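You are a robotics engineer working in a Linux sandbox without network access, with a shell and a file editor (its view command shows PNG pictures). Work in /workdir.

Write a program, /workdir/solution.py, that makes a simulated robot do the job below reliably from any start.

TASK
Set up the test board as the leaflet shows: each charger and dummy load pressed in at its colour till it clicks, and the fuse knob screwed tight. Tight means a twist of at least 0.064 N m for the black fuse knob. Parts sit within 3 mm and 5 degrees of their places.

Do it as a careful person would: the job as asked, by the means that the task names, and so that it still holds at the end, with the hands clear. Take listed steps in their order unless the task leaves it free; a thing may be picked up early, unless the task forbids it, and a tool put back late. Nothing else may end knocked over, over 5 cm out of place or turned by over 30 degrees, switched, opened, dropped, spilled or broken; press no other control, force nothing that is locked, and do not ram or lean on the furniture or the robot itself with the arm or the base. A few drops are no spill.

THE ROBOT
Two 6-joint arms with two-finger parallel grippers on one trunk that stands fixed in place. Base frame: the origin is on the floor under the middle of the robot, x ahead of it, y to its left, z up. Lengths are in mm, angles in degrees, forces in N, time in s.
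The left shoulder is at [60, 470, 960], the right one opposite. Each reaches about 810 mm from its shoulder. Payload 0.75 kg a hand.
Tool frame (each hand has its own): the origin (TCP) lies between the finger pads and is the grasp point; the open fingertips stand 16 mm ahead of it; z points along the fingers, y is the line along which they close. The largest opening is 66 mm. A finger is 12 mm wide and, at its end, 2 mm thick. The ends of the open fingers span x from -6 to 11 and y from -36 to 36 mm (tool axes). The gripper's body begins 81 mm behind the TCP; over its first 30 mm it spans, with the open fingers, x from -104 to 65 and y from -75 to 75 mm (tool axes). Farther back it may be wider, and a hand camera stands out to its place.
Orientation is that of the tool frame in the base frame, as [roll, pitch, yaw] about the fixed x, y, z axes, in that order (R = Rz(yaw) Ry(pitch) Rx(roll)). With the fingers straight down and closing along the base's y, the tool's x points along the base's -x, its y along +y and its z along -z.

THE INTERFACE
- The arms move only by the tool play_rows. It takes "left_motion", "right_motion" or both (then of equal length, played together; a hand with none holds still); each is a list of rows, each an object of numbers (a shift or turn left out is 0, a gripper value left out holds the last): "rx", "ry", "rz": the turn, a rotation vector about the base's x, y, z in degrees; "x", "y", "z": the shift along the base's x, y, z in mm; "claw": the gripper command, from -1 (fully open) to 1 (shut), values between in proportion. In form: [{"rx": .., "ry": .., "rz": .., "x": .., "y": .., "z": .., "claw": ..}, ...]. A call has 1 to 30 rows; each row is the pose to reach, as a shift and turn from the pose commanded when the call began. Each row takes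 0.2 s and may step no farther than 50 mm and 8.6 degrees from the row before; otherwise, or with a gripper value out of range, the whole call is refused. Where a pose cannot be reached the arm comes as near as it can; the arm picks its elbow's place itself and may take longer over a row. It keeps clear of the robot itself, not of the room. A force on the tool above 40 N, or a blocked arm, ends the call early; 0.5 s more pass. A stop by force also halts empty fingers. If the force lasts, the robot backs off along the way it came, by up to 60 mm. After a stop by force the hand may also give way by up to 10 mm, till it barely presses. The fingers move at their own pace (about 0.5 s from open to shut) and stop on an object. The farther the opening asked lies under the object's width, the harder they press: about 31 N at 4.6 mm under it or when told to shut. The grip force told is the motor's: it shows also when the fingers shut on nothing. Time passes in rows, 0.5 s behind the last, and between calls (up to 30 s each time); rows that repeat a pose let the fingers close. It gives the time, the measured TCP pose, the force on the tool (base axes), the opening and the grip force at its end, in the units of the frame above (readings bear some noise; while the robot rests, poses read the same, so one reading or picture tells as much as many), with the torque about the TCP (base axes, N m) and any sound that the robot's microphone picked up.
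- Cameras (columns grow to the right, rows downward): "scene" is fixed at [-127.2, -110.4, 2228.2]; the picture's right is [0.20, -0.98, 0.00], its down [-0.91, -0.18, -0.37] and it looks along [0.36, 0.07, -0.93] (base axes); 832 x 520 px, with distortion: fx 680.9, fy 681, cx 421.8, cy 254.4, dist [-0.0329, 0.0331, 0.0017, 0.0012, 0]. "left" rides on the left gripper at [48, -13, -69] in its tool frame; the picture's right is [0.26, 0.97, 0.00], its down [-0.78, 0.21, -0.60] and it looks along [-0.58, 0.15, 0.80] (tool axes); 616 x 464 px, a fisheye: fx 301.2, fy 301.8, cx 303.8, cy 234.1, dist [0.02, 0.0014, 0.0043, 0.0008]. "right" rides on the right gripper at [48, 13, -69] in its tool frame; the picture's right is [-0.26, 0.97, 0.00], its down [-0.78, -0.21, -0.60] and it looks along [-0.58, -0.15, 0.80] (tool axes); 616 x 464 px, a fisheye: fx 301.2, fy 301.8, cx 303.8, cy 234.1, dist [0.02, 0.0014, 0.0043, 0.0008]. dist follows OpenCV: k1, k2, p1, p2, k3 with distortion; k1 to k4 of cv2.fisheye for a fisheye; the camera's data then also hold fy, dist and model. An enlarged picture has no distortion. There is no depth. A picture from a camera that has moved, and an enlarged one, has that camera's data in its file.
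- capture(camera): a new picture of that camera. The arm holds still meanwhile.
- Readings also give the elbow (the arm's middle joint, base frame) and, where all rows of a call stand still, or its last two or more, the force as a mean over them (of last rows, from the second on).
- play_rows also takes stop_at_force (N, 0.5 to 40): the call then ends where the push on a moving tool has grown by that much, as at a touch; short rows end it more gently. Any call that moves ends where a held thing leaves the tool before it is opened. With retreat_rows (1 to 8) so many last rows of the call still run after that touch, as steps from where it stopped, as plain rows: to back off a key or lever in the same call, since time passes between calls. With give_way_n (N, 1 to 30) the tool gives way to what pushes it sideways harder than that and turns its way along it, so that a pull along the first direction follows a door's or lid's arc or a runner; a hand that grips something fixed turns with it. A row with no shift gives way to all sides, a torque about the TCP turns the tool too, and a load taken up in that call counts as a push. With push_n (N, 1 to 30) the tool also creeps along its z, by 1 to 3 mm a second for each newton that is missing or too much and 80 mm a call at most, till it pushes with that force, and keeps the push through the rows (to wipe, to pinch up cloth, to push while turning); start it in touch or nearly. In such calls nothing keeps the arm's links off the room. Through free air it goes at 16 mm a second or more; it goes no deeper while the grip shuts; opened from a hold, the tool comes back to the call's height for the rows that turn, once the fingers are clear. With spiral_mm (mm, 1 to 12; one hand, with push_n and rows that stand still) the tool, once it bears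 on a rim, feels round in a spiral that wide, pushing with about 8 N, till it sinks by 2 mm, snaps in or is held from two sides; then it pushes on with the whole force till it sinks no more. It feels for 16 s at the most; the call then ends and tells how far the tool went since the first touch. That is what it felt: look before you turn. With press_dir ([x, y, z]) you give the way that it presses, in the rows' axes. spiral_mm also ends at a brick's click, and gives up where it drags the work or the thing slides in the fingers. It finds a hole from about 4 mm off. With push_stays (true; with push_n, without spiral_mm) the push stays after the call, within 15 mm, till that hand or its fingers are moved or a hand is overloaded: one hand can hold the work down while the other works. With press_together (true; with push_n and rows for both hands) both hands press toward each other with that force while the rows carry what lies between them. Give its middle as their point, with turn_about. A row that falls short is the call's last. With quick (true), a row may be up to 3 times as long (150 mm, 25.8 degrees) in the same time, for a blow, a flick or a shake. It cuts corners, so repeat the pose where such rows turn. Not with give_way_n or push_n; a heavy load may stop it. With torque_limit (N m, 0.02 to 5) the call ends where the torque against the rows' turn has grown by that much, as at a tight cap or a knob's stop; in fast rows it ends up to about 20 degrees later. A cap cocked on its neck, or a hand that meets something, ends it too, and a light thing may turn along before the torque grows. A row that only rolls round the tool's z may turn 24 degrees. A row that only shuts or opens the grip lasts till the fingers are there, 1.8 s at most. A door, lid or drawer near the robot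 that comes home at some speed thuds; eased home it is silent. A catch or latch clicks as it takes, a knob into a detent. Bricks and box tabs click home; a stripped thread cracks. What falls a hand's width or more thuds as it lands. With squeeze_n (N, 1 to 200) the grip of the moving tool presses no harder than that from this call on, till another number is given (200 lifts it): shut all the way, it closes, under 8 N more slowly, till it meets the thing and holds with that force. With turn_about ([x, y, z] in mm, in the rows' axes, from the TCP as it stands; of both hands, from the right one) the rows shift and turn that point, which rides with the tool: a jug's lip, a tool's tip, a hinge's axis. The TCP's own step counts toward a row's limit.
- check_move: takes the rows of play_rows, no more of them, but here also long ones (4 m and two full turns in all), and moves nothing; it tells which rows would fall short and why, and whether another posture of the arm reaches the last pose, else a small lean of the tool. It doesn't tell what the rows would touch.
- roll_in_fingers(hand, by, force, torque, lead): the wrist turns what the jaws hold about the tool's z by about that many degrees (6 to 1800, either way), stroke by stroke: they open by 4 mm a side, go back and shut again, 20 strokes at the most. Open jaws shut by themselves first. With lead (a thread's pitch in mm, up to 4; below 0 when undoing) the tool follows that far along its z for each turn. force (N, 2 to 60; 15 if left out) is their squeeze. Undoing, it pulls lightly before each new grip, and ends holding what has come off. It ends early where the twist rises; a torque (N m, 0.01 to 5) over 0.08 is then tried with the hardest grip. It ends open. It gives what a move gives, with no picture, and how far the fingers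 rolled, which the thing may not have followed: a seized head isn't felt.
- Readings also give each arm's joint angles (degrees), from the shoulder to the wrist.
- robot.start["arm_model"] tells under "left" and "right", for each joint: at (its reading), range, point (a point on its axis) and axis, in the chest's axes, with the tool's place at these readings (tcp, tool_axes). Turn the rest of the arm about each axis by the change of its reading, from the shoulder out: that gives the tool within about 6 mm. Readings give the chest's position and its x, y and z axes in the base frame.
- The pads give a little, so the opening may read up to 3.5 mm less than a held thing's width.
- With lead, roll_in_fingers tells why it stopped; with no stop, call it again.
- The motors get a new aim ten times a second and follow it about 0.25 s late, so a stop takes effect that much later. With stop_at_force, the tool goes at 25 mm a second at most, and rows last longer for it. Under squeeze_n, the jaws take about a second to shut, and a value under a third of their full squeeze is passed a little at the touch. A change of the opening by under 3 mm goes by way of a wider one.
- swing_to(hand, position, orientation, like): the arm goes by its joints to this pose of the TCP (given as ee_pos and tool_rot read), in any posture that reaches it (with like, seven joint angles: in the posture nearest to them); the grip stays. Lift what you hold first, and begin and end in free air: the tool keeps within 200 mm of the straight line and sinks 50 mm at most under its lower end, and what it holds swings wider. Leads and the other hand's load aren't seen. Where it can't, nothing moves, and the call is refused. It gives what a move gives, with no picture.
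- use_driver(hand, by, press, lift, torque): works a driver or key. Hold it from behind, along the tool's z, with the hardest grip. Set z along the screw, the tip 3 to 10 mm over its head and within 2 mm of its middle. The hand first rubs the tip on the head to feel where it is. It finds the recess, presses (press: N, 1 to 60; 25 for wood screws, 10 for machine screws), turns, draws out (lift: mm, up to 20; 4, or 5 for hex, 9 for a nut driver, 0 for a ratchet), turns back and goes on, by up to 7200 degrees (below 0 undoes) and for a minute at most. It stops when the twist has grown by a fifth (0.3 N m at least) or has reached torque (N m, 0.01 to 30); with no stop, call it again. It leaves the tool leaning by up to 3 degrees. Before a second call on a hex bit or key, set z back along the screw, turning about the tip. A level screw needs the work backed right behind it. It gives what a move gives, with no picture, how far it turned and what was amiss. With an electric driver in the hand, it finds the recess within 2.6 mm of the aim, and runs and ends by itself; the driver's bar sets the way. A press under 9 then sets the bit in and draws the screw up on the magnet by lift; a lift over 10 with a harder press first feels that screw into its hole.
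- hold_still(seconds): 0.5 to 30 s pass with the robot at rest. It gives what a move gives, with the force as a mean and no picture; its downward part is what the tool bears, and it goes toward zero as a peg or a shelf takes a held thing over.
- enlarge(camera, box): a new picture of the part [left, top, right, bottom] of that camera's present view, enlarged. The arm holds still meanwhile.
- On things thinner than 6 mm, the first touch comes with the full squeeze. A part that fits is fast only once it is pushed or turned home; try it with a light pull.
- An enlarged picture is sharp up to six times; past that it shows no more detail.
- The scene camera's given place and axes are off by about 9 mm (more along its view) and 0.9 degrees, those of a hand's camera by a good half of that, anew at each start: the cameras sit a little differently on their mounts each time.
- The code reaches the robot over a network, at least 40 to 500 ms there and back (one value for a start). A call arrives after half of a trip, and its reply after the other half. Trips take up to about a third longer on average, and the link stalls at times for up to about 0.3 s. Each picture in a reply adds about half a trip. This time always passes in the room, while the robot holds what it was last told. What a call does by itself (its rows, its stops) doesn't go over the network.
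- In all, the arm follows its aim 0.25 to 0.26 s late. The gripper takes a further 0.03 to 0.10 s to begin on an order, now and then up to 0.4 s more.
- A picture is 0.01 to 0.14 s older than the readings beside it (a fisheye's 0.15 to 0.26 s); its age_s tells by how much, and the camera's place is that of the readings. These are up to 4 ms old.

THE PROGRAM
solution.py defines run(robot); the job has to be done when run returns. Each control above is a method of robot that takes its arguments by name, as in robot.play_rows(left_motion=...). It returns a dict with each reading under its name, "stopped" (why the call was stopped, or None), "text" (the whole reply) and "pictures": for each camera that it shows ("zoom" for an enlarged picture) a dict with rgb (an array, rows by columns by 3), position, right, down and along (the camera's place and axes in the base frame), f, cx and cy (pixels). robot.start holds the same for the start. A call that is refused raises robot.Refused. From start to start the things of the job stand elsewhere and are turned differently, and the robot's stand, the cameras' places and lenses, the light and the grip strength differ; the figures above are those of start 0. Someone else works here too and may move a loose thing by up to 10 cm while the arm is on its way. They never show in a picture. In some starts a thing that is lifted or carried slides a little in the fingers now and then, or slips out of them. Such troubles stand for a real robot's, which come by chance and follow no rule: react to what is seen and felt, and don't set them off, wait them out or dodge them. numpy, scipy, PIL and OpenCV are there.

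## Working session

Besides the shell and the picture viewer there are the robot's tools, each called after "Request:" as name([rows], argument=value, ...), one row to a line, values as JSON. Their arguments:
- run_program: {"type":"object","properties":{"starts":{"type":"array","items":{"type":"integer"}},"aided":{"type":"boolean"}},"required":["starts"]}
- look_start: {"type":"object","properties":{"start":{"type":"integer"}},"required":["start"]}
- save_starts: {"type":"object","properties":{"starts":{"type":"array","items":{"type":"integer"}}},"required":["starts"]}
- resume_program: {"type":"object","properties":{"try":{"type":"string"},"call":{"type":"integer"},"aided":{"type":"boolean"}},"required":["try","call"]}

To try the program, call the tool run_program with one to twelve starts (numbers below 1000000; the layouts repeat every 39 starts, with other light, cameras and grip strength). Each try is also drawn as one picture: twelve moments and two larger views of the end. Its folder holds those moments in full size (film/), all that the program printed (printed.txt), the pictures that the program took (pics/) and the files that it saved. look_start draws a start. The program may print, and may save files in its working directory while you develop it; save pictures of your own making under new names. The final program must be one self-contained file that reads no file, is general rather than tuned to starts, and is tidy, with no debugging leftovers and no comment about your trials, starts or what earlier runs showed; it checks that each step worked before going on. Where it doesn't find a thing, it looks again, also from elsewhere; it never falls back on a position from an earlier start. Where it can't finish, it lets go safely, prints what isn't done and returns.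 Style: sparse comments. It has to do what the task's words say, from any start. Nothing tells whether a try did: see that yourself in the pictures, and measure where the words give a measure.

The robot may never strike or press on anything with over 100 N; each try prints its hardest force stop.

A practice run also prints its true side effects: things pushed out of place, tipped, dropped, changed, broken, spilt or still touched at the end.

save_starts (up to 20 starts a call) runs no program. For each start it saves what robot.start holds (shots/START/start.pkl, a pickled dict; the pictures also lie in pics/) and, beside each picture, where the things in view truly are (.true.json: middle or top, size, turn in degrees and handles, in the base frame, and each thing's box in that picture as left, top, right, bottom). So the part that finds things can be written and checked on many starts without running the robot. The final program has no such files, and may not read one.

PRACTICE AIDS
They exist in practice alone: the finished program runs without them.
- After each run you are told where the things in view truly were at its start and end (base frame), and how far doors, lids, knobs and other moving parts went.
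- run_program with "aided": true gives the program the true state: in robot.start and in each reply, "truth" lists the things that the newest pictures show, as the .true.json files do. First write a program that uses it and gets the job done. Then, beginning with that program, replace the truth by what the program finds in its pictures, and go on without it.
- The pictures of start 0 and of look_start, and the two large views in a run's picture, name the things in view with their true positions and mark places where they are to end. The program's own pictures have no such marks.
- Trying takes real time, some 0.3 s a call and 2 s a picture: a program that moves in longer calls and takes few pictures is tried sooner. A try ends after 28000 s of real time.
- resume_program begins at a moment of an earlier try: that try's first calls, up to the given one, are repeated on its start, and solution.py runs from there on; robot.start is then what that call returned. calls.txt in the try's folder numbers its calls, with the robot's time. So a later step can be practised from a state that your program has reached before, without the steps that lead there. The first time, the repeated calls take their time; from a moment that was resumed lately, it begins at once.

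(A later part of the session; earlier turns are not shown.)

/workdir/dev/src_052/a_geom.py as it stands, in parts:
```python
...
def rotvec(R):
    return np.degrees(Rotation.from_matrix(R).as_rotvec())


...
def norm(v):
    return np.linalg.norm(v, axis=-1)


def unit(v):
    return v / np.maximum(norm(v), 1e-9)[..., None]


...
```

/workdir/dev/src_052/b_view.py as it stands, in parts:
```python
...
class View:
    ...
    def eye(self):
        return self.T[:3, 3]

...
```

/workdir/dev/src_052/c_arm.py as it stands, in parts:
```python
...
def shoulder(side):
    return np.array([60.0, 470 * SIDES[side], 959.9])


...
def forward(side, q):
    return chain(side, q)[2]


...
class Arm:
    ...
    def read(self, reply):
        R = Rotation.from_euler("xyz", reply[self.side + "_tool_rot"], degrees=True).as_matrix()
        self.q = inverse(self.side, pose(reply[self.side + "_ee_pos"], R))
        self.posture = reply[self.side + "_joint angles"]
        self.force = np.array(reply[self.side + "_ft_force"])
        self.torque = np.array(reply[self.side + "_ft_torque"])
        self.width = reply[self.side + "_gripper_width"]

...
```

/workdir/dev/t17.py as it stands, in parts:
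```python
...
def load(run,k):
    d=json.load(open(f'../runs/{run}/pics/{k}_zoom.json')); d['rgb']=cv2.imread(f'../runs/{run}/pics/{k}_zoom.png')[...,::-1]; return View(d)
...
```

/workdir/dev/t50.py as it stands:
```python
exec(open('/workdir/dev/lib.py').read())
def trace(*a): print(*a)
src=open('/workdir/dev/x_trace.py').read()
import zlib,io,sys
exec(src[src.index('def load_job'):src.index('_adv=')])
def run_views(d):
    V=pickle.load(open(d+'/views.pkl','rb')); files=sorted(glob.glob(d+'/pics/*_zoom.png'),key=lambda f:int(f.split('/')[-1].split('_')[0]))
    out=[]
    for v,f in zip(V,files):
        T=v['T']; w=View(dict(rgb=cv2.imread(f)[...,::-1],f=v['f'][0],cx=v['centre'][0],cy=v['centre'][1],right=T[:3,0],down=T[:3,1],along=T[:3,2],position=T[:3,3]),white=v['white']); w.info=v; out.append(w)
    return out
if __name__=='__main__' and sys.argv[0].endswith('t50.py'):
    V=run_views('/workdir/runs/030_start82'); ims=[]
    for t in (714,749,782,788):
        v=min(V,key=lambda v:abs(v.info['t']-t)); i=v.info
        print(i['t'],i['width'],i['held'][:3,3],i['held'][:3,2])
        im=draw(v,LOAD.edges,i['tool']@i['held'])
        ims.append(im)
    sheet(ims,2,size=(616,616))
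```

```bash
cd /workdir/dev; cat > t121.py <<'E'
exec(open('/workdir/dev/t71.py').read().split("if sys.argv[0]")[0])
import pickle
def jac(side,q):
    T=forward(side,q); cols=[]
    for e in np.eye(6):
        M=forward(side,q+1e-3*e); cols.append(np.r_[(M[:3,3]-T[:3,3])/1000,np.radians(rotvec(M[:3,:3]@T[:3,:3].T))]/np.radians(1e-3))
    return np.array(cols).T
for d in sorted(glob.glob('/workdir/runs/051*'))[:6]:
    P=pickle.load(open(d+'/plays.pkl','rb')); print(d)
    for side in ('left','right'):
        rows=[(np.sign(r['q']-r['q0'])*(np.abs(r['q']-r['q0'])>0.7)*(np.sign(r['q']-r['q0'])==np.sign(r['cs'][-1]-r['cs'][max(-3,-len(r['cs']))])),jac(side,r['q']).T@np.r_[r['force'],r['torque']]) for r in P if r['side']==side and not r['stop'] and r['who'][0]=='follow' and ('move' in r['who'] or 'lift' in r['who'])]
        S=np.array([a for a,b in rows]); Tq=np.array([b for a,b in rows])
        plus=np.array([np.median(Tq[S[:,j]>0,j]) if (S[:,j]>0).any() else 0 for j in range(6)]); minus=np.array([np.median(Tq[S[:,j]<0,j]) if (S[:,j]<0).any() else 0 for j in range(6)])
        print(side,'plus',plus,'minus',minus,'sd',np.array([np.std(Tq[S[:,j]>0,j]) for j in range(6)]))
        for r in P:
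            if r['who'][0]=='haul' and r['side']==side and not r['stop'] and len(r['cs'])>9:
                dq=r['q']-r['q0']; J=jac(side,r['q']); fr=np.where(dq>0,plus,minus)
                f=np.linalg.solve(J.T,fr)[:3]; T=forward(side,r['q']); rad=unit((T[:3,3]-shoulder(side))*(1,1,0))
                true=r['force']-f
                print('  ',r['t'],'r%.0f'%norm((T[:3,3]-shoulder(side))[:2]),'dq',dq[:3].round(1),'read',r['force'].round(0),'|%.0f|'%norm(r['force']),'true',true.round(0),'|%.0f|'%norm(true[:2]),'push' if true@rad<0 else 'pull')
E
python3 t121.py 2>/dev/null | cut -c1-190 | head -120
```

```text
/workdir/runs/051_start316
left plus [ 0.18 -1.65 -1.24  0.15 -0.12 -0.07] minus [ 0.    2.66  1.23 -0.32 -0.16  0.07] sd [0.28 0.91 0.37 0.15 0.7  0.02]
   311 r636 dq [-2.7 -9.6 19. ] read [ 21. -12.   2.] |25| true [10.  1.  6.] |10| pull
   314 r598 dq [-3.1 -6.5 12.6] read [ 18. -14.   3.] |23| true [ 9. -2.  7.] |10| pull
   1452 r634 dq [  4.    6.5 -12.6] read [-26.  14.   5.] |30| true [-17.   3.   3.] |17| push
   1456 r665 dq [  2.7   7.3 -14.2] read [-28.  16.   4.] |32| true [-15.   2.   3.] |15| push
right plus [ 0.   -1.35 -1.1   0.37 -0.21 -0.06] minus [ 0.    2.08  1.14 -0.35  0.02  0.06] sd [ nan 0.65 1.16 0.23 0.46 0.03]
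   196 r569 dq [-1.  -9.1 17.5] read [21. 17.  1.] |27| true [10.  7.  3.] |12| pull
   199 r528 dq [-1.3 -6.7 12.5] read [22. 20.  1.] |30| true [12. 12.  3.] |17| pull
   202 r487 dq [-1.9 -5.7 10.8] read [20. 18.  2.] |27| true [11. 12.  5.] |16| pull
   206 r445 dq [-1.9 -5.5 10. ] read [20. 18. -0.] |27| true [12. 12.  3.] |17| pull
   209 r407 dq [-2.  -4.7  8.1] read [17. 19. -1.] |26| true [ 9. 14.  3.] |17| pull
   358 r351 dq [-4.7 -4.3  6.8] read [ 7. 24.  4.] |25| true [-0. 17.  8.] |17| pull
   361 r326 dq [-5.2 -3.9  5.8] read [ 6. 26.  3.] |26| true [-1. 20.  7.] |20| pull
/workdir/runs/051_start320
left plus [ 0.06 -1.01 -1.11  0.25 -0.44 -0.07] minus [ 0.52  1.85  1.06 -0.26 -0.04  0.06] sd [1.   0.75 0.73 0.24 0.69 0.03]
   227 r565 dq [  3.4 -11.   21.5] read [ 18. -21.   1.] |28| true [  5. -14.   4.] |15| pull
   230 r535 dq [ 3.6 -7.8 15.1] read [ 17. -18.   0.] |24| true [  6. -13.   3.] |14| pull
   1176 r509 dq [-0.6 -7.9 14.8] read [29. -1.  2.] |29| true [19.  2.  5.] |19| pull
   1213 r547 dq [ -3.8   5.5 -10.5] read [-12.  20.   3.] |24| true [-3. 16.  2.] |16| push
   1216 r573 dq [ -4.    7.3 -14.1] read [-17.  24.   4.] |29| true [-5. 17.  4.] |17| push
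   1220 r600 dq [ -3.6  10.5 -20.5] read [-22.  28.   6.] |37| true [-4. 16.  6.] |17| push
right plus [ 0.   -1.24 -0.93  0.1  -0.24 -0.05] minus [ 0.    2.57  1.12 -0.4   0.18  0.04] sd [ nan 0.46 0.7  0.24 0.9  0.03]
   312 r642 dq [-3.4 -5.7 11.3] read [ 4. 24.  1.] |24| true [-3. 11.  6.] |11| pull
   316 r607 dq [-3.8 -3.7  7.4] read [ 2. 24.  3.] |24| true [-5. 13.  8.] |14| pull
   319 r572 dq [-4.2 -2.9  5.6] read [ 4. 22.  3.] |22| true [-3. 12.  8.] |12| pull
   322 r537 dq [-4.1 -2.4  4.3] read [ 8. 25.  2.] |26| true [ 0. 15.  6.] |15| pull
   1124 r607 dq [ 2.8  3.  -6.3] read [-19. -26.   6.] |33| true [-13. -18.   4.] |22| push
   1127 r645 dq [ 3.1  3.1 -6.3] read [-15. -19.   6.] |25| true [-8. -9.  4.] |12| push
   1130 r684 dq [ 3.   4.4 -9.2] read [-20. -26.   8.] |33| true [-14. -16.   4.] |22| push
/workdir/runs/051_start326
left plus [ 0.71 -1.54 -1.45  0.25  0.04 -0.05] minus [ 0.    2.67  1.91 -0.33 -0.14  0.05] sd [0.   0.91 0.61 0.24 0.62 0.03]
   174 r602 dq [-3.7 -5.6 11. ] read [23. -7.  2.] |25| true [11.  4.  6.] |12| pull
   392 r526 dq [-2.8 -6.7 12.5] read [ 22. -10.   3.] |24| true [10.  2.  6.] |10| pull
   396 r497 dq [-3.9 -4.5  8.4] read [23. -4.  2.] |24| true [13.  8.  6.] |16| pull
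   398 r471 dq [-4.2 -3.2  5.8] read [21. -5.  0.] |22| true [13.  7.  4.] |14| pull
   401 r446 dq [-4.9 -2.5  4.5] read [20. -7.  0.] |21| true [13.  5.  4.] |14| pull
   1087 r475 dq [ 3.4  1.6 -3. ] read [-28.  16.  12.] |35| true [-23.   2.  11.] |23| push
   1090 r506 dq [ 4.6  1.9 -3.6] read [-26.  18.   5.] |32| true [-19.   4.   3.] |20| push
   1093 r540 dq [ 4.4  1.8 -3.4] read [-21.  18.   4.] |28| true [-13.   4.   2.] |14| push
   1096 r573 dq [ 4.   2.6 -5. ] read [-25.  22.   7.] |34| true [-15.   8.   5.] |17| push
   1190 r642 dq [  4.4   5.1 -10. ] read [-25.  16.   4.] |30| true [-9. -0.  3.] |9| push
right plus [ 0.   -1.63 -1.52  0.27  0.19 -0.05] minus [-0.69  2.83  1.84 -0.17 -0.39  0.07] sd [ nan 0.97 0.32 0.15 0.72 0.04]
   303 r555 dq [ 3.9 -4.1  7.8] read [25. 10.  4.] |27| true [11. -6.  7.] |13| pull
   306 r535 dq [ 3.9 -3.   5.6] read [28. 13.  2.] |31| true [16. -2.  6.] |16| pull
   312 r522 dq [-5.7  0.3 -0.1] read [-0. 16.  1.] |16| true [10. 32.  1.] |34| pull
   1047 r550 dq [-2.1  5.2 -9.5] read [-13. -26.   7.] |30| true [ -7. -15.   3.] |17| push
/workdir/runs/051_start330
left plus [-0.79 -1.57 -1.56  0.15  0.3  -0.06] minus [ 0.    2.47  1.97 -0.28 -0.44  0.05] sd [0.   1.02 0.45 0.1  0.81 0.03]
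   235 r606 dq [-2.9 -6.8 13.3] read [ 18. -15.   1.] |23| true [ 9. -2.  6.] |10| pull
   1110 r600 dq [  3.6   6.5 -12.4] read [-29.   9.   4.] |31| true [-17.  -1.   2.] |17| push
right plus [ 0.   -1.33 -1.1   0.37 -0.1  -0.07] minus [ 0.    2.14  1.33 -0.31 -0.06  0.07] sd [ nan 0.43 0.78 0.15 0.2  0.03]
   162 r451 dq [ 0.  -7.5 13.1] read [20. 20.  4.] |28| true [12. 11.  7.] |16| pull
   165 r411 dq [ 0.1 -6.3 10.8] read [19. 20.  5.] |28| true [12. 12.  8.] |17| pull
   168 r371 dq [ 0.1 -5.9  9.8] read [21. 20.  5.] |29| true [15. 12.  9.] |19| pull
   355 r363 dq [-3.2 -5.2  8.2] read [ 6. 27.  6.] |28| true [ 0. 20. 10.] |20| pull
   1073 r427 dq [  3.    6.4 -11.4] read [ -9. -30.   4.] |32| true [ -5. -21.   3.] |22| push
/workdir/runs/051_start333
left plus [-0.51 -1.05 -1.08  0.29 -0.22 -0.04] minus [ 0.    2.11  1.72 -0.17 -0.17  0.05] sd [0.21 0.82 0.7  0.22 0.35 0.03]
right plus [ 0.38 -1.68 -1.6   0.3   0.06 -0.03] minus [ 0.83  2.55  1.65 -0.32 -0.22  0.03] sd [0.   0.79 0.87 0.21 0.92 0.02]
   170 r654 dq [-2.  -6.3 12.7] read [22. 18.  2.] |29| true [11.  4.  7.] |12| pull
   173 r614 dq [-2.3 -4.7  9.3] read [19. 18.  2.] |26| true [9. 6. 7.] |10| pull
   176 r575 dq [-2.  -4.2  8.7] read [21. 20.  2.] |29| true [12.  9.  8.] |15| pull
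   178 r537 dq [-1.1 -4.   7.9] read [22. 18.  2.] |28| true [13.  8.  9.] |15| pull
   181 r500 dq [-1.4 -3.6  7.4] read [22. 19.  2.] |29| true [14.  9.  9.] |16| pull
/workdir/runs/051_start338
left plus [ 0.19 -1.13 -1.63  0.18  0.09 -0.02] minus [ 0.    2.75  1.82 -0.27  0.16  0.05] sd [0.   0.92 1.13 0.18 0.87 0.03]
   196 r617 dq [ -0.1 -10.7  20.7] read [ 20. -15.   2.] |25| true [6. 2. 4.] |7| pull
   199 r576 dq [ 0.2 -7.4 13.9] read [ 20. -12.   1.] |24| true [9. 2. 4.] |9| pull
   202 r537 dq [-0.  -6.3 11.6] read [ 22. -12.  -0.] |25| true [12. -0.  4.] |12| pull
   205 r497 dq [-0.1 -5.6 10.2] read [ 23. -12.   1.] |26| true [14. -1.  5.] |14| pull
right plus [ 1.95 -1.27 -1.38  0.49 -0.01 -0.06] minus [ 0.    2.06  1.67 -0.36 -0.07  0.06] sd [0.   0.65 0.7  0.42 0.68 0.03]
   250 r566 dq [-3.3 -4.9  9.5] read [11. 21.  2.] |24| true [2. 9. 5.] |9| pull
   253 r537 dq [-3.5 -3.3  6.2] read [10. 25.  3.] |27| true [ 1. 14.  5.] |14| pull
   256 r509 dq [-3.6 -2.9  5.4] read [10. 25.  3.] |27| true [ 1. 16.  6.] |16| pull
   259 r479 dq [-4.  -2.7  4.8] read [10. 24.  1.] |26| true [ 0. 16.  3.] |16| pull
   262 r451 dq [-4.2 -2.2  4.1] read [10. 24.  3.] |26| true [-0. 16.  6.] |16| pull
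   265 r426 dq [-3.8 -2.   3.6] read [ 8. 25.  3.] |26| true [-3. 18.  6.] |18| pull
   268 r404 dq [-4.3 -1.4  2.4] read [ 6. 23.  3.] |24| true [-4. 17.  6.] |17| pull
   271 r384 dq [-4.1 -1.5  2.6] read [ 9. 24.  4.] |26| true [-2. 19.  7.] |20| pull
   274 r366 dq [-4.6 -1.   1.7] read [ 3. 22.  6.] |23| true [-7. 18.  9.] |20| pull
```

```bash
cd /workdir; for d in runs/051_start*; do echo == $d; grep -B6 -A8 "pop" $d/trace.txt | cut -c1-330 | head -40; done | head -150; grep -h STOP runs/051*/trace.txt | cut -d' ' -f3- | sed 's/row [0-9]*//' | sort | uniq -c
```

```text
== runs/051_start316
== runs/051_start320
== runs/051_start326
== runs/051_start330
788 tow 17.70 red charger right 14 [ 271.14 -277.07 795. ] [286.12 -82.65 795. ] -0.91
804 gripped red charger right 0.51 35.30 [np.float64(36.0)] [ 61.28 5.19 137.3 -38.16 41.73 115.08]
806 haul [ 353.75 -138.74 61.38] [-1.22 -1.47 -0. ] [-0. -0. -3.] [ 2.83 -0.49 -3.27 -0.84 -2.67 1.13] 34.90
807 STOP stopped in row 4 (right hand): the force on the tool passed its limit at 40 N (the readings are from after the stop); the commanded pose is now the measured one
807 SHORT []
807 haul [ 353.44 -138.65 61.28] [ 2.69 39.7 -0. ] [-0.56 -0.46 -3. ] [-0.04 -0.68 -0.54 -0.21 0.06 0.03] 34.90
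810 SOUND ['heard: pop']
812 TROUBLE the board does not follow
816 expected [ 353.44 -138.65 61.28]
820 found [ 353.85 -140.04 61.16] (206.17 29.22)
823 shows red load 0.85 102 [ 1.16 0.52 -0.38]
823 shows white load 0.95 103 [ 0.89 0.48 -0.11]
823 shows blue load 0.91 98 [ 0.16 -0.75 0.01]
823 shows yellow load 0.95 103 [-0.06 -0.28 1.92]
823 shows green load 0.90 97 [ 0.57 -0.09 -0.1 ]
== runs/051_start333
== runs/051_start338
968 tow 8.52 red charger right 15 [ 321.75 -313.94 795. ] [ 332.68 -104.23 795. ] -0.91
988 gripped red charger right 0.72 34.90 [np.float64(36.0)] [ 19.03 17.24 117.46 20.15 63.09 -145.27]
990 haul [ 396.87 -177.57 64.58] [-1.19 4.8 -0. ] [-0. -0. -3.] [ 4.33 -0.23 -2.38 4.24 -1.6 0.14] 34.90
992 STOP stopped in row 6 (right hand): the force on the tool passed its limit at 40 N (the readings are from after the stop); the commanded pose is now the measured one
992 SHORT []
992 haul [ 399.72 -168.81 64.07] [-0.63 30.56 -0. ] [-0.23 1.61 -3. ] [-0.01 -0.92 -0.56 0.22 0.22 -0.02] 35.00
995 SOUND ['heard: pop']
998 TROUBLE the board does not follow
1002 expected [ 399.72 -168.81 64.07]
1007 found [ 397.52 -170.51 63.93] (305.47 13.51)
1014 shows red load 0.75 90 [ 1.69 1.15 -0.22]
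1014 shows white load 0.90 105 [1.01 1.51 1.67]
1014 shows blue load 0.84 111 [ 0.27 -0.86 0.03]
1014 shows yellow load 0.74 98 [ 0.71 0.12 -0.1 ]
1014 shows green load 0.76 90 [-0.69 -0.05 3.68]
== runs/051_start341
794 shows green load 1.00 108 [ 0.38 -0.12 -0.15]
794 tow 6.05 green charger right 8 [328.89 -58.11 795. ] [433.21 -47.83 795. ] -0.91
812 gripped green charger right 0.58 35.10 [np.float64(36.0)] [ 49.41 30.74 93.94 27.84 48.21 -85.58]
814 STOP stopped in row 8 (right hand): the force on the tool passed its limit at 40 N (the readings are from after the stop); the commanded pose is now the measured one
814 SHORT []
814 haul [ 413.62 -11.31 -156.18] [ 3.54 -0.56 -0. ] [-0. -0. -3.] [-0.26 -0.79 -0.94 0.12 0.08 0.12] 35.30
816 SOUND ['heard: pop']
818 TROUBLE the board does not follow
823 expected [ 413.62 -11.31 -156.18]
826 found [ 412.95 -12.05 -156.19] (103.64 19.84)
829 shows red load 0.88 105 [ 0.24 1.05 -0.13]
829 shows white load 0.82 98 [0.63 1.4 0.07]
829 shows blue load 0.90 104 [ 0.77 1.61 -0. ]
829 shows yellow load 0.91 95 [1.76 1.04 3.84]
829 shows green load 0.72 89 [ 0.44 1.74 -0.08]
--
840 tow 6.05 green charger right 8 [334.73 -57.66 795. ] [438.58 -42.19 795. ] -0.91
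853 gripped green charger right 0.63 34.90 [np.float64(36.0)] [ 49.09 31.51 92.66 26.98 48.7 -85.33]
856 haul [ 426.55 -8.6 -155.39] [-4.26 -1.02 -0. ] [-0. -0. -3.] [-5.41 -0.73 -2.77 -0.8 -2.32 -0.75] 35.30
857 STOP stopped in row 6 (right hand): the force on the tool passed its limit at 40 N (the readings are from after the stop); the commanded pose is now the measured one
857 SHORT []
857 haul [ 438.34 -3.91 -154.98] [27.48 1.43 -0. ] [-1.1 -0.8 -3. ] [-0.04 -1.04 -0.84 0.24 0.24 -0.03] 35.30
860 SOUND ['heard: pop']
862 TROUBLE the board does not follow
866 expected [ 438.34 -3.91 -154.98]
869 found [ 435.54 -4.89 -154.78] (80.01 18.44)
872 shows red load 0.94 32 [ 0.92 -0.06 0.06]
890 shows red load 0.80 111 [-1.07 -0.04 -0.51]
890 shows white load 0.89 107 [0.05 0.36 1.82]
890 shows blue load 0.76 86 [-0.07 0.01 3.76]
890 shows yellow load 0.70 89 [-0.17 -0.03 4.32]
== runs/051_start344
1193 tow 5.30 red charger right 3 [ 278.1 -116.52 795. ] [ 305.17 -103.59 795. ] -0.91
1207 gripped red charger right 0.57 35.20 [np.float64(36.0)] [ 68.89 29.73 96.36 -24.61 67.77 122.36]
1209 haul [403.29 -15.5 43.25] [-0.06 -1.21 -0. ] [-0. -0. -3.] [-3.11 -0.57 -2.61 -3.06 -1.97 0.04] 35.00
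1211 STOP stopped in row 5 (right hand): the force on the tool passed its limit at 40 N (the readings are from after the stop); the commanded pose is now the measured one
1211 SHORT []
1211 haul [408.9 -11.28 43.45] [12.05 3.58 -0. ] [-0.12 -0.4 -3. ] [-0.02 -1.02 -0.51 -0.12 0.03 -0.11] 35.00
1214 SOUND ['heard: pop']
1216 TROUBLE the board does not follow
1220 expected [408.9 -11.28 43.45]
1224 found [408.49 -12.42 43.34] (30.63 5.47)
1227 shows red load 0.84 91 [ 0.78 -0.02 2.02]
1227 shows white load 1.00 108 [0.84 1.09 0.07]
1227 shows blue load 0.95 105 [-0.2 -0.56 3.77]
1227 shows yellow load 0.86 108 [-0.76 -0.65 1.85]
1227 shows green load 0.93 38 [-0.44 -0.17 3.98]
      2 stopped in  (left hand): the arm was blocked; the commanded pose is now the measured one
      5 stopped in  (left hand): the force on the tool passed its limit at 40 N (the readings are from after the stop); the commanded pose is now the measured one
      1 stopped in  (left hand): the held thing left the tool; the commanded pose is now the measured one
      2 stopped in  (right hand): the arm was blocked; the commanded pose is now the measured one
     47 stopped in  (right hand): the force on the tool passed its limit at 40 N (the readings are from after the stop); the commanded pose is now the measured one
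```

```bash
cd /workdir; cat dev/src/i_survey.py; ls runs/051_start338
```

```text
# ---------------------------------------------------------------- moving about and looking

OVERVIEWS = [(460, 130), (520, 410), (460, -30), (520, -310)]
SEARCHES = [(340, -380), (620, -100), (620, 200), (340, 380), (330, 0)]
WORKPLACE = (np.abs(GRID[..., 0] - 480) < 250) & (np.abs(GRID[..., 1] - 60) < 530)


def patch(centre, half, n=7):
    """A square grid of points around a centre."""
    steps = np.linspace(-half, half, n)
    return np.array([(x, y, 0) for x in steps for y in steps]) + centre


class Surveyor:
    """Moves the arms about and keeps track of what is on the bench."""

    def __init__(self, robot):
        self.arms = [Arm(robot, side) for side in SIDES]
        self.bench = Bench()
        self.random = np.random.default_rng(1)

    def ways_up(self, arm, q):
        """Ways from joint positions into freer air, each as (straight part, further positions)."""
        T = arm.tool_at(q)
        hub = np.r_[q[0], 0, 100, 0, 75, q[5]]
        ways = [([q], []), ([q], [hub])]
        for rise in (40, 90, 150):
            path = np.vstack([q, arm.straight(shifted(T, Z * rise), 22, T)])
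            bends = path[1:, [2, 4]]
            if np.all((bends > (16, 7)) & (bends < (155, 124))) and np.abs(np.diff(path, axis=0)).max() < 25:
                ways += [(list(path) + [path[-1]], more) for more in ([], [hub])]
        return ways

    def travel(self, arm, goal, width=None):
        """Takes an arm to joint positions on a way that keeps clear of everything; the other arm makes room."""
        for other in self.arms:
            if other is not arm and norm(other.q - PARKED) > 8 and np.any(goal != PARKED):
                self.park(other)
        relief = Relief(self.bench.heights([arm.part]), (4, 10, 20), 10)
        points, options = arm.outline(max(arm.width, width or 0)), []
        for (up, out), (down, back) in itertools.product(self.ways_up(arm, arm.q), self.ways_up(arm, goal)):
            stops = [up[-1]] + out + back + [down[-1]]
            middle = [q for a, b in zip(stops, stops[1:]) for q in np.linspace(a, b, int(np.abs((b - a) * PACE).max()) + 2)[1:]]
            options.append((up[1:] + middle + down[-2::-1], middle))
        best = np.inf, None
        for path, middle in sorted(options, key=lambda option: len(option[0])):
            if len(path) - 2.5 * relief.margins[-1] < best[0]:
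                room = relief.room(arm.tool_at(np.array(middle)), points).min()
                best = min(best, (len(path) - 2.5 * room if room else np.inf, path), key=lambda option: option[0])
        if best[1] is None:
            raise NoWay("there is no clear way for the " + arm.side + " arm")
        arm.go(best[1], width=width)
        if arm.adrift:
            arm.anchor()

    def park(self, arm):
        self.travel(arm, PARKED)

    def viewpoints(self, arm, points, distance, lowest):
        """Clear and reachable tool poses that face the points, with the share of them that each shows."""
        n, draw, target = 2500, self.random.uniform, points.mean(0)
        T = np.tile(np.eye(4), (n, 1, 1))
        T[:, :3, :3] = tool_axes(heading(target - shoulder(arm.side)) + draw(-80, 80, n), draw(-20, 40, n), draw(-130, 130, n))
        aim = unit(Z + draw(0.3, 1.6, (n, 1)) * arm.camera[:3, 2])
        T[:, :3, 3] = target - np.einsum("nij,nj->ni", T[:, :3, :3], arm.camera[:3, 3] + aim * draw(*distance, (n, 1)))
        T = T[(arm.slack(T) > 6) & (T[:, 2, 3] > lowest) & (T[:, 1, 3] < 500)]
        T = T[Relief(self.bench.heights([arm.part]), (30,), 30).room(T, arm.outline(OPEN)) > 0]
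        if not len(T):
            raise NoWay("there is no place to look from")
        return T, arm.sight(T, points, OPEN if arm.part is None else arm.width)

    def overlook(self, arm, points, distance, lowest=880, slant=0):
        """A picture of the points from straight above, or at a slant from any side, which gets round glare."""
        T, shown = self.viewpoints(arm, points, distance, lowest)
        steep = unit((T @ arm.camera)[:, :3, 3] - points.mean(0)) @ (spin(2, self.random.uniform(0, 360)) @ unit(Z + X * slant))
        best = np.argmax(shown + 1.5 * steep - np.abs(arm.joints(T) - arm.q).max(1) / 900)
        self.travel(arm, arm.joints(T[best]), OPEN if arm.part is None else None)
        return arm.look(points)

    def nearest(self, point):
        holding = [arm for arm in self.arms if arm.part is not None]
        return min(holding or self.arms, key=lambda arm: norm(point - shoulder(arm.side)))

    def overview(self, centre, half=240):
        centre = np.r_[centre[:2], TABLE]
        return self.overlook(self.nearest(centre), patch(centre, half), (half * 1.1 + 165, half * 1.1 + 295), 820 + half)

    def sight_board(self, arm, count):
        """Looks at the board from postures that differ as much as can be."""
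        points = apply(self.bench.board, BOARD_BOX * (1.15, 1.6, 1))
        T, shown = self.viewpoints(arm, apply(self.bench.board, BOARD_EDGES[::12, :3]), (230, 350), 940)
        Q = arm.joints(T[shown >= np.quantile(shown, 0.6)])
        chosen, found = [np.argmax(norm(Q - Q.mean(0)))], []
        while len(chosen) < count + 3:
            chosen.append(np.argmax(np.min([norm((Q - Q[k]) * (2, 1.5, 1, 1.5, 1.5, 0.7)) for k in chosen], 0)))
        for k in sorted(chosen[:count], key=lambda k: Q[k, 5]) + chosen[count:]:
            if len(found) < count:
                self.travel(arm, Q[k], OPEN)
                view = arm.look(points)
                fit = search_board(view, place_of(self.bench.board), sigma=(30, 30, 15, 5, 5, 5))
                if fit.share > 0.7 and fit.count > 200:
                    view.white = arm.white = white_of(view, fit.T)
                    found.append((view, inv(view.T) @ fit.T))
        if len(found) < 3:
            raise Trouble("the board could not be seen well")
        return found

    def prepare(self):
        """Finds the board, learns from it how the arms and their cameras truly stand, and finds everything else."""
        bench, sightings = self.bench, []
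        for arm in self.arms:
            arm.anchor()
        views = [self.overview(centre) for centre in OVERVIEWS]
        fit = max((search_board(view, sigma=(40, 40, 15, 4, 4, 10)) for view in views), key=Fit.merit)
        if fit.share < 0.6:
            raise Trouble("the board was not found")
        bench.board = board_pose(place_of(fit.T))
        for arm in self.arms[::-1]:
            sightings += self.sight_board(arm, 5)
        bench.board = bench.home = board_pose(calibrate(self.arms, sightings, place_of(bench.board)))
        for view in views + [view for view, _ in sightings]:
            view.arm.place(view)
            view.white, view.masks = view.arm.white, None
        bench.observe(views)
        for view, _ in sightings:
            bench.note_bare(view)
        for _ in range(4):
            unseen = cv2.blur((WORKPLACE & ~bench.seen).astype(np.float32), (60, 60))
            if unseen.max() > 0.2:
                bench.observe([self.overview(GRID[np.unravel_index(unseen.argmax(), unseen.shape)], 150)])

    def find_board(self):
        """Looks at the board anew, first around the place where it should be; returns the view."""
        bench = self.bench
        for attempt in range(4):
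            points = apply(bench.board, BOARD_BOX * ((1.3, 3, 1) if attempt else (1.15, 1.9, 1)))
            view = self.overlook(self.nearest(bench.board[:3, 3] + Y * 60 * (-1) ** attempt * attempt), points, (300, 420), 950)
            fit = search_board(view, place_of(bench.board) if attempt < 2 else None, sigma=(40, 40, 1, 0.4, 0.4, 12))
            seen = copy.copy(view)
            for part in bench.mounted():
                view.hide(apply(fit.T @ part.seat, part.kind.body))
            fit = fit_board(view, fit.T, sigma=(10, 10, 1, 0.4, 0.4, 3))
            if fit.share > 0.7 and fit.count > 130:
                bench.set_board(board_pose(place_of(fit.T)))
                bench.note_bare(view)
                return seen
        raise Trouble("the board was not found")

    def inspect(self, part, slant):
        """Takes a close look at how a part rests where it seems to be."""
        middle = apply(part.T, part.kind.middle)
        view = self.overlook(self.nearest(middle), patch(middle, 55), (200, 330), 890, slant)
        self.bench.confirm(view, part)
        self.bench.note_bare(view)

    def seated(self, part, view=None):
        """Whether the part shows in its seat, in the given view or in any of some closer ones."""
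        part.T = self.bench.board @ part.seat
        points = apply(part.T, corners(part.kind.low - 30, part.kind.high + 30))
        closer = (self.overlook(self.nearest(part.T[:3, 3]), points, (220, 340), 950, slant) for slant in (0.6, 0.8, 0.6))
        return any(self.bench.shows(view, part) for view in itertools.chain([view] * (view is not None), closer))

    def find(self, part):
        """Makes sure of a part's pose: follows its leads, and looks for more near its last place and all over the bench."""
        places = [] if part.T is None else [(part.T[:3, 3], 170), (part.T[:3, 3], 240)]
        places += [(np.array(centre) + self.random.normal(0, 30, 2), 220) for centre in OVERVIEWS + SEARCHES]
        slants = itertools.cycle((0, 0.6, 0.6))
        over_seat = part.astray and part.T is not None and norm((part.T - self.bench.board @ part.seat)[:2, 3]) < 30
        if over_seat and not part.sure and self.seated(part):
            part.done = part.sure = part.sunk = True
        while not part.sure:
            if part.leads:
                part.T = part.leads.pop(0)
                with contextlib.suppress(NoWay):
                    self.inspect(part, next(slants))
            elif places:
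                centre, half = places.pop(0)
                with contextlib.suppress(NoWay):
                    self.bench.observe([self.overview(np.clip(centre[:2], (330, -450), (640, 480)), half)])
            elif self.seated(part):
                part.done = part.sure = part.sunk = True
            else:
                part.T, part.astray, part.failures = None, True, part.failures + 2
                raise Trouble("the " + part.name + " was not found")
calls.txt
film
film.png
job176.pkl
job363.pkl
job418.pkl
job451.pkl
job508.pkl
job553.pkl
job611.pkl
job647.pkl
job679.pkl
job713.pkl
job764.pkl
job807.pkl
job850.pkl
job96.pkl
pics
plays.pkl
printed.txt
solution.py
trace.txt
views.pkl
```

```bash
cd /workdir; for d in runs/051_start*; do grep -B7 -A3 -E "STOP.*(blocked|left the tool)" $d/trace.txt | cut -c1-170; done; grep -A16 "heard: pop" runs/051_start3{30,38,44}/trace.txt | grep -E "pressed|SOUND"; grep -c STOP runs/04[679]*/trace.txt | tr '\n' ' '; grep -n "GAPS\b.*=" dev/src/g_plan.py | head -3
```

```text
421 SOUND ['heard: snap']
421 pressed 21 True
421 home True [ -0.82 0.72 -19.35]
427 --- advance wall 692 cpu 28
433 refined white charger True (1.22 1.22)
448 gripped white charger left 2.52 35.50 (36 36) [-2.88 51.34 62.93 3.39 66.77 4.29]
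448 plan 90 16.90 True
450 STOP stopped in row 8 (left hand): the held thing left the tool; the commanded pose is now the measured one
450 SHORT []
450 TROUBLE the arm was stopped: stopped in row 8 (left hand): the held thing left the tool; the commanded pose is now the measured one
457 --- advance wall 729 cpu 29
1138 pressed 18 True
1145 expected [463.1 171.63 -5.45]
1155 found [461.03 177.35 -0.18] (109.61 27.78)
1155 tow 6.95 green charger left 14 [551.06 187.06 795. ] [500.72 62.04 795. ] -0.83
1171 gripped green charger left 0.79 35.40 [np.float64(36.0)] [-19.26 43.77 72.68 -36.76 58.93 89.95]
1173 haul [448.74 179.27 0.66] [ 2.57 -1.63 -0. ] [-0. -0. -3.] [-3.84 -0.39 2.09 0.13 2.18 -0.57] 34.90
1176 haul [411.17 185.12 3.94] [-1.28 -5.52 -0. ] [ 1.14 -0.74 -3. ] [-4.49 -0.2 2.09 -0.18 2.43 -0.61] 35.20
1179 STOP stopped in row 7 (left hand): the arm was blocked; the commanded pose is now the measured one
1179 SHORT []
1179 haul [413.82 178.26 1.6 ] [ -7.63 -29.25 -0. ] [ 1.42 -2.02 -3. ] [ 0.11 -1.12 -0.43 -0.48 -0.02 0.09] 35.10
1184 TROUBLE the board does not follow
276 tow 19.96 white charger right 9 [504.49 -79.87 795. ] [385.71 -62.83 795. ] -0.98
298 gripped white charger right 0.49 35.00 [np.float64(36.0)] [ 46.04 50.87 53.52 -11.49 68.86 -124.62]
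300 haul [520.49 8.26 80.35] [-0.96 0.34 0. ] [-0. -0. -3.] [ 5.4 -0.99 1.41 1.95 1.15 0.7 ] 35.00
303 haul [491.71 7.74 71.38] [2.49 1.4 0. ] [-0.24 -0.06 -3. ] [ 4.69 -0.51 1.02 2.02 1.36 0.44] 34.60
306 haul [464.04 8.07 63.21] [-0.44 0.4 0. ] [ 0.68 0.71 -3. ] [ 5.14 -0.67 1.32 2.18 1.74 0.71] 35.30
308 haul [429.97 14.94 52.88] [ 18.03 -12.04 0. ] [ 0.62 0.77 -3. ] [ 3.29 -0.63 1.34 1.66 1.53 0.19] 35.50
312 haul [463.61 -10.77 66.76] [-33.2 26.69 -0. ] [ 3.63 -0.86 -3. ] [-3.88 -1.42 0.27 -1.28 0.01 -0.22] 37.50
315 STOP stopped in row 12 (right hand): the arm was blocked; the commanded pose is now the measured one
315 SHORT []
315 haul [460.59 -8.06 65.45] [-26.37 21.32 0. ] [-2.29 2.52 -3. ] [-0.15 -1.06 -0.58 -0.01 -0.04 0. ] 35.40
320 TROUBLE the board does not follow
--
413 expected [336.92 11.93 108.6 ]
415 found [341.5 10.78 106.48] (230.12 39.34)
415 cost now 13.17
415 tow 9.65 white charger right 4 [357.44 -78.36 795. ] [400.63 -65.72 795. ] -1.00
435 gripped white charger right 0.53 35.10 [np.float64(36.0)] [53.48 36.69 79.27 -0.9 64.62 35.67]
437 haul [351.63 12.84 109.9 ] [-5.83 -0.36 -0. ] [-0. -0. -3.] [-3.96 -0.65 -1.89 -1.65 -1.07 -0.24] 35.00
439 haul [374.04 16.78 117.23] [-5.7 2.1 0. ] [-1.55 -0.81 -3. ] [-4.26 -0.51 -1.9 -1.68 -0.96 -0.26] 35.00
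442 STOP stopped in row 11 (right hand): the arm was blocked; the commanded pose is now the measured one
442 SHORT []
442 haul [371.35 16.72 116.41] [-1.79 2.61 0. ] [-2.78 -0.94 -3. ] [-0.29 -1.06 -0.52 0.02 -0.06 -0.12] 35.10
448 TROUBLE the board does not follow
--
1146 TROUBLE the board does not follow
1150 expected [560.56 -1.39 92.63]
1164 found [556.83 0.21 94.01] (15.85 26.87)
1164 tow 10.63 green charger left 5 [540.56 89.29 795. ] [599.25 76.86 795. ] -0.83
1186 gripped green charger left 0.43 35.00 [np.float64(36.0)] [-47.43 46.3 68.71 36.61 52.07 110.38]
1188 haul [565.65 -2.2 91.12] [-3.55 -0.36 -0. ] [-0. -0. -3.] [ 1.27 -0.88 -1.92 0.89 -1.42 0.22] 35.30
1190 haul [594.23 -6.55 81.48] [-4.86 -5.55 0. ] [-1.23 0.52 -3. ] [ 1.38 -0.63 -1.75 0.78 -1.28 -0.03] 35.30
1193 STOP stopped in row 9 (left hand): the arm was blocked; the commanded pose is now the measured one
1193 SHORT []
1193 haul [594.05 -9.47 81.43] [ 1.68 -4.15 0. ] [-2.08 0.11 -3. ] [ 0.1 -1.37 -0.27 0.17 -0.17 -0.02] 34.90
1198 TROUBLE the board does not follow
runs/051_start330/trace.txt:810 SOUND ['heard: pop']
runs/051_start330/trace.txt-834 pressed 21 False
runs/051_start330/trace.txt-846 pressed 21 False
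runs/051_start330/trace.txt-856 SOUND ['heard: snap']
runs/051_start330/trace.txt-856 pressed 13 True
runs/051_start338/trace.txt:995 SOUND ['heard: pop']
runs/051_start338/trace.txt-1026 SOUND ['heard: snap']
runs/051_start338/trace.txt-1029 pressed 13 True
runs/051_start344/trace.txt:1214 SOUND ['heard: pop']
runs/051_start344/trace.txt-1264 pressed 21 False
runs/051_start344/trace.txt-1272 SOUND ['heard: snap']
runs/051_start344/trace.txt-1274 pressed 13 True
runs/046_start226/trace.txt:0 runs/046_start227/trace.txt:0 runs/046_start228/trace.txt:0 runs/046_start230/trace.txt:0 runs/046_start231/trace.txt:0 runs/046_start232/trace.txt:0 runs/046_start245/trace.txt:0 runs/046_start248/trace.txt:1 runs/047_start238/trace.txt:0 runs/047_start242/trace.txt:0 runs/047_start249/trace.txt:0 runs/047_start250/trace.txt:0 runs/047_start255/trace.txt:0 runs/047_start260/trace.txt:0 runs/047_start263/trace.txt:0 runs/047_start268/trace.txt:0 runs/049_start277/trace.txt:2 runs/049_start281/trace.txt:0 runs/049_start291/trace.txt:0 runs/049_start294/trace.txt:0 runs/049_start299/trace.txt:0 runs/049_start302/trace.txt:0 runs/049_start307/trace.txt:0 runs/049_start311/trace.txt:0 4:GAPS = (14.0, 8.0)              # how much wider than the part the fingers open
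```

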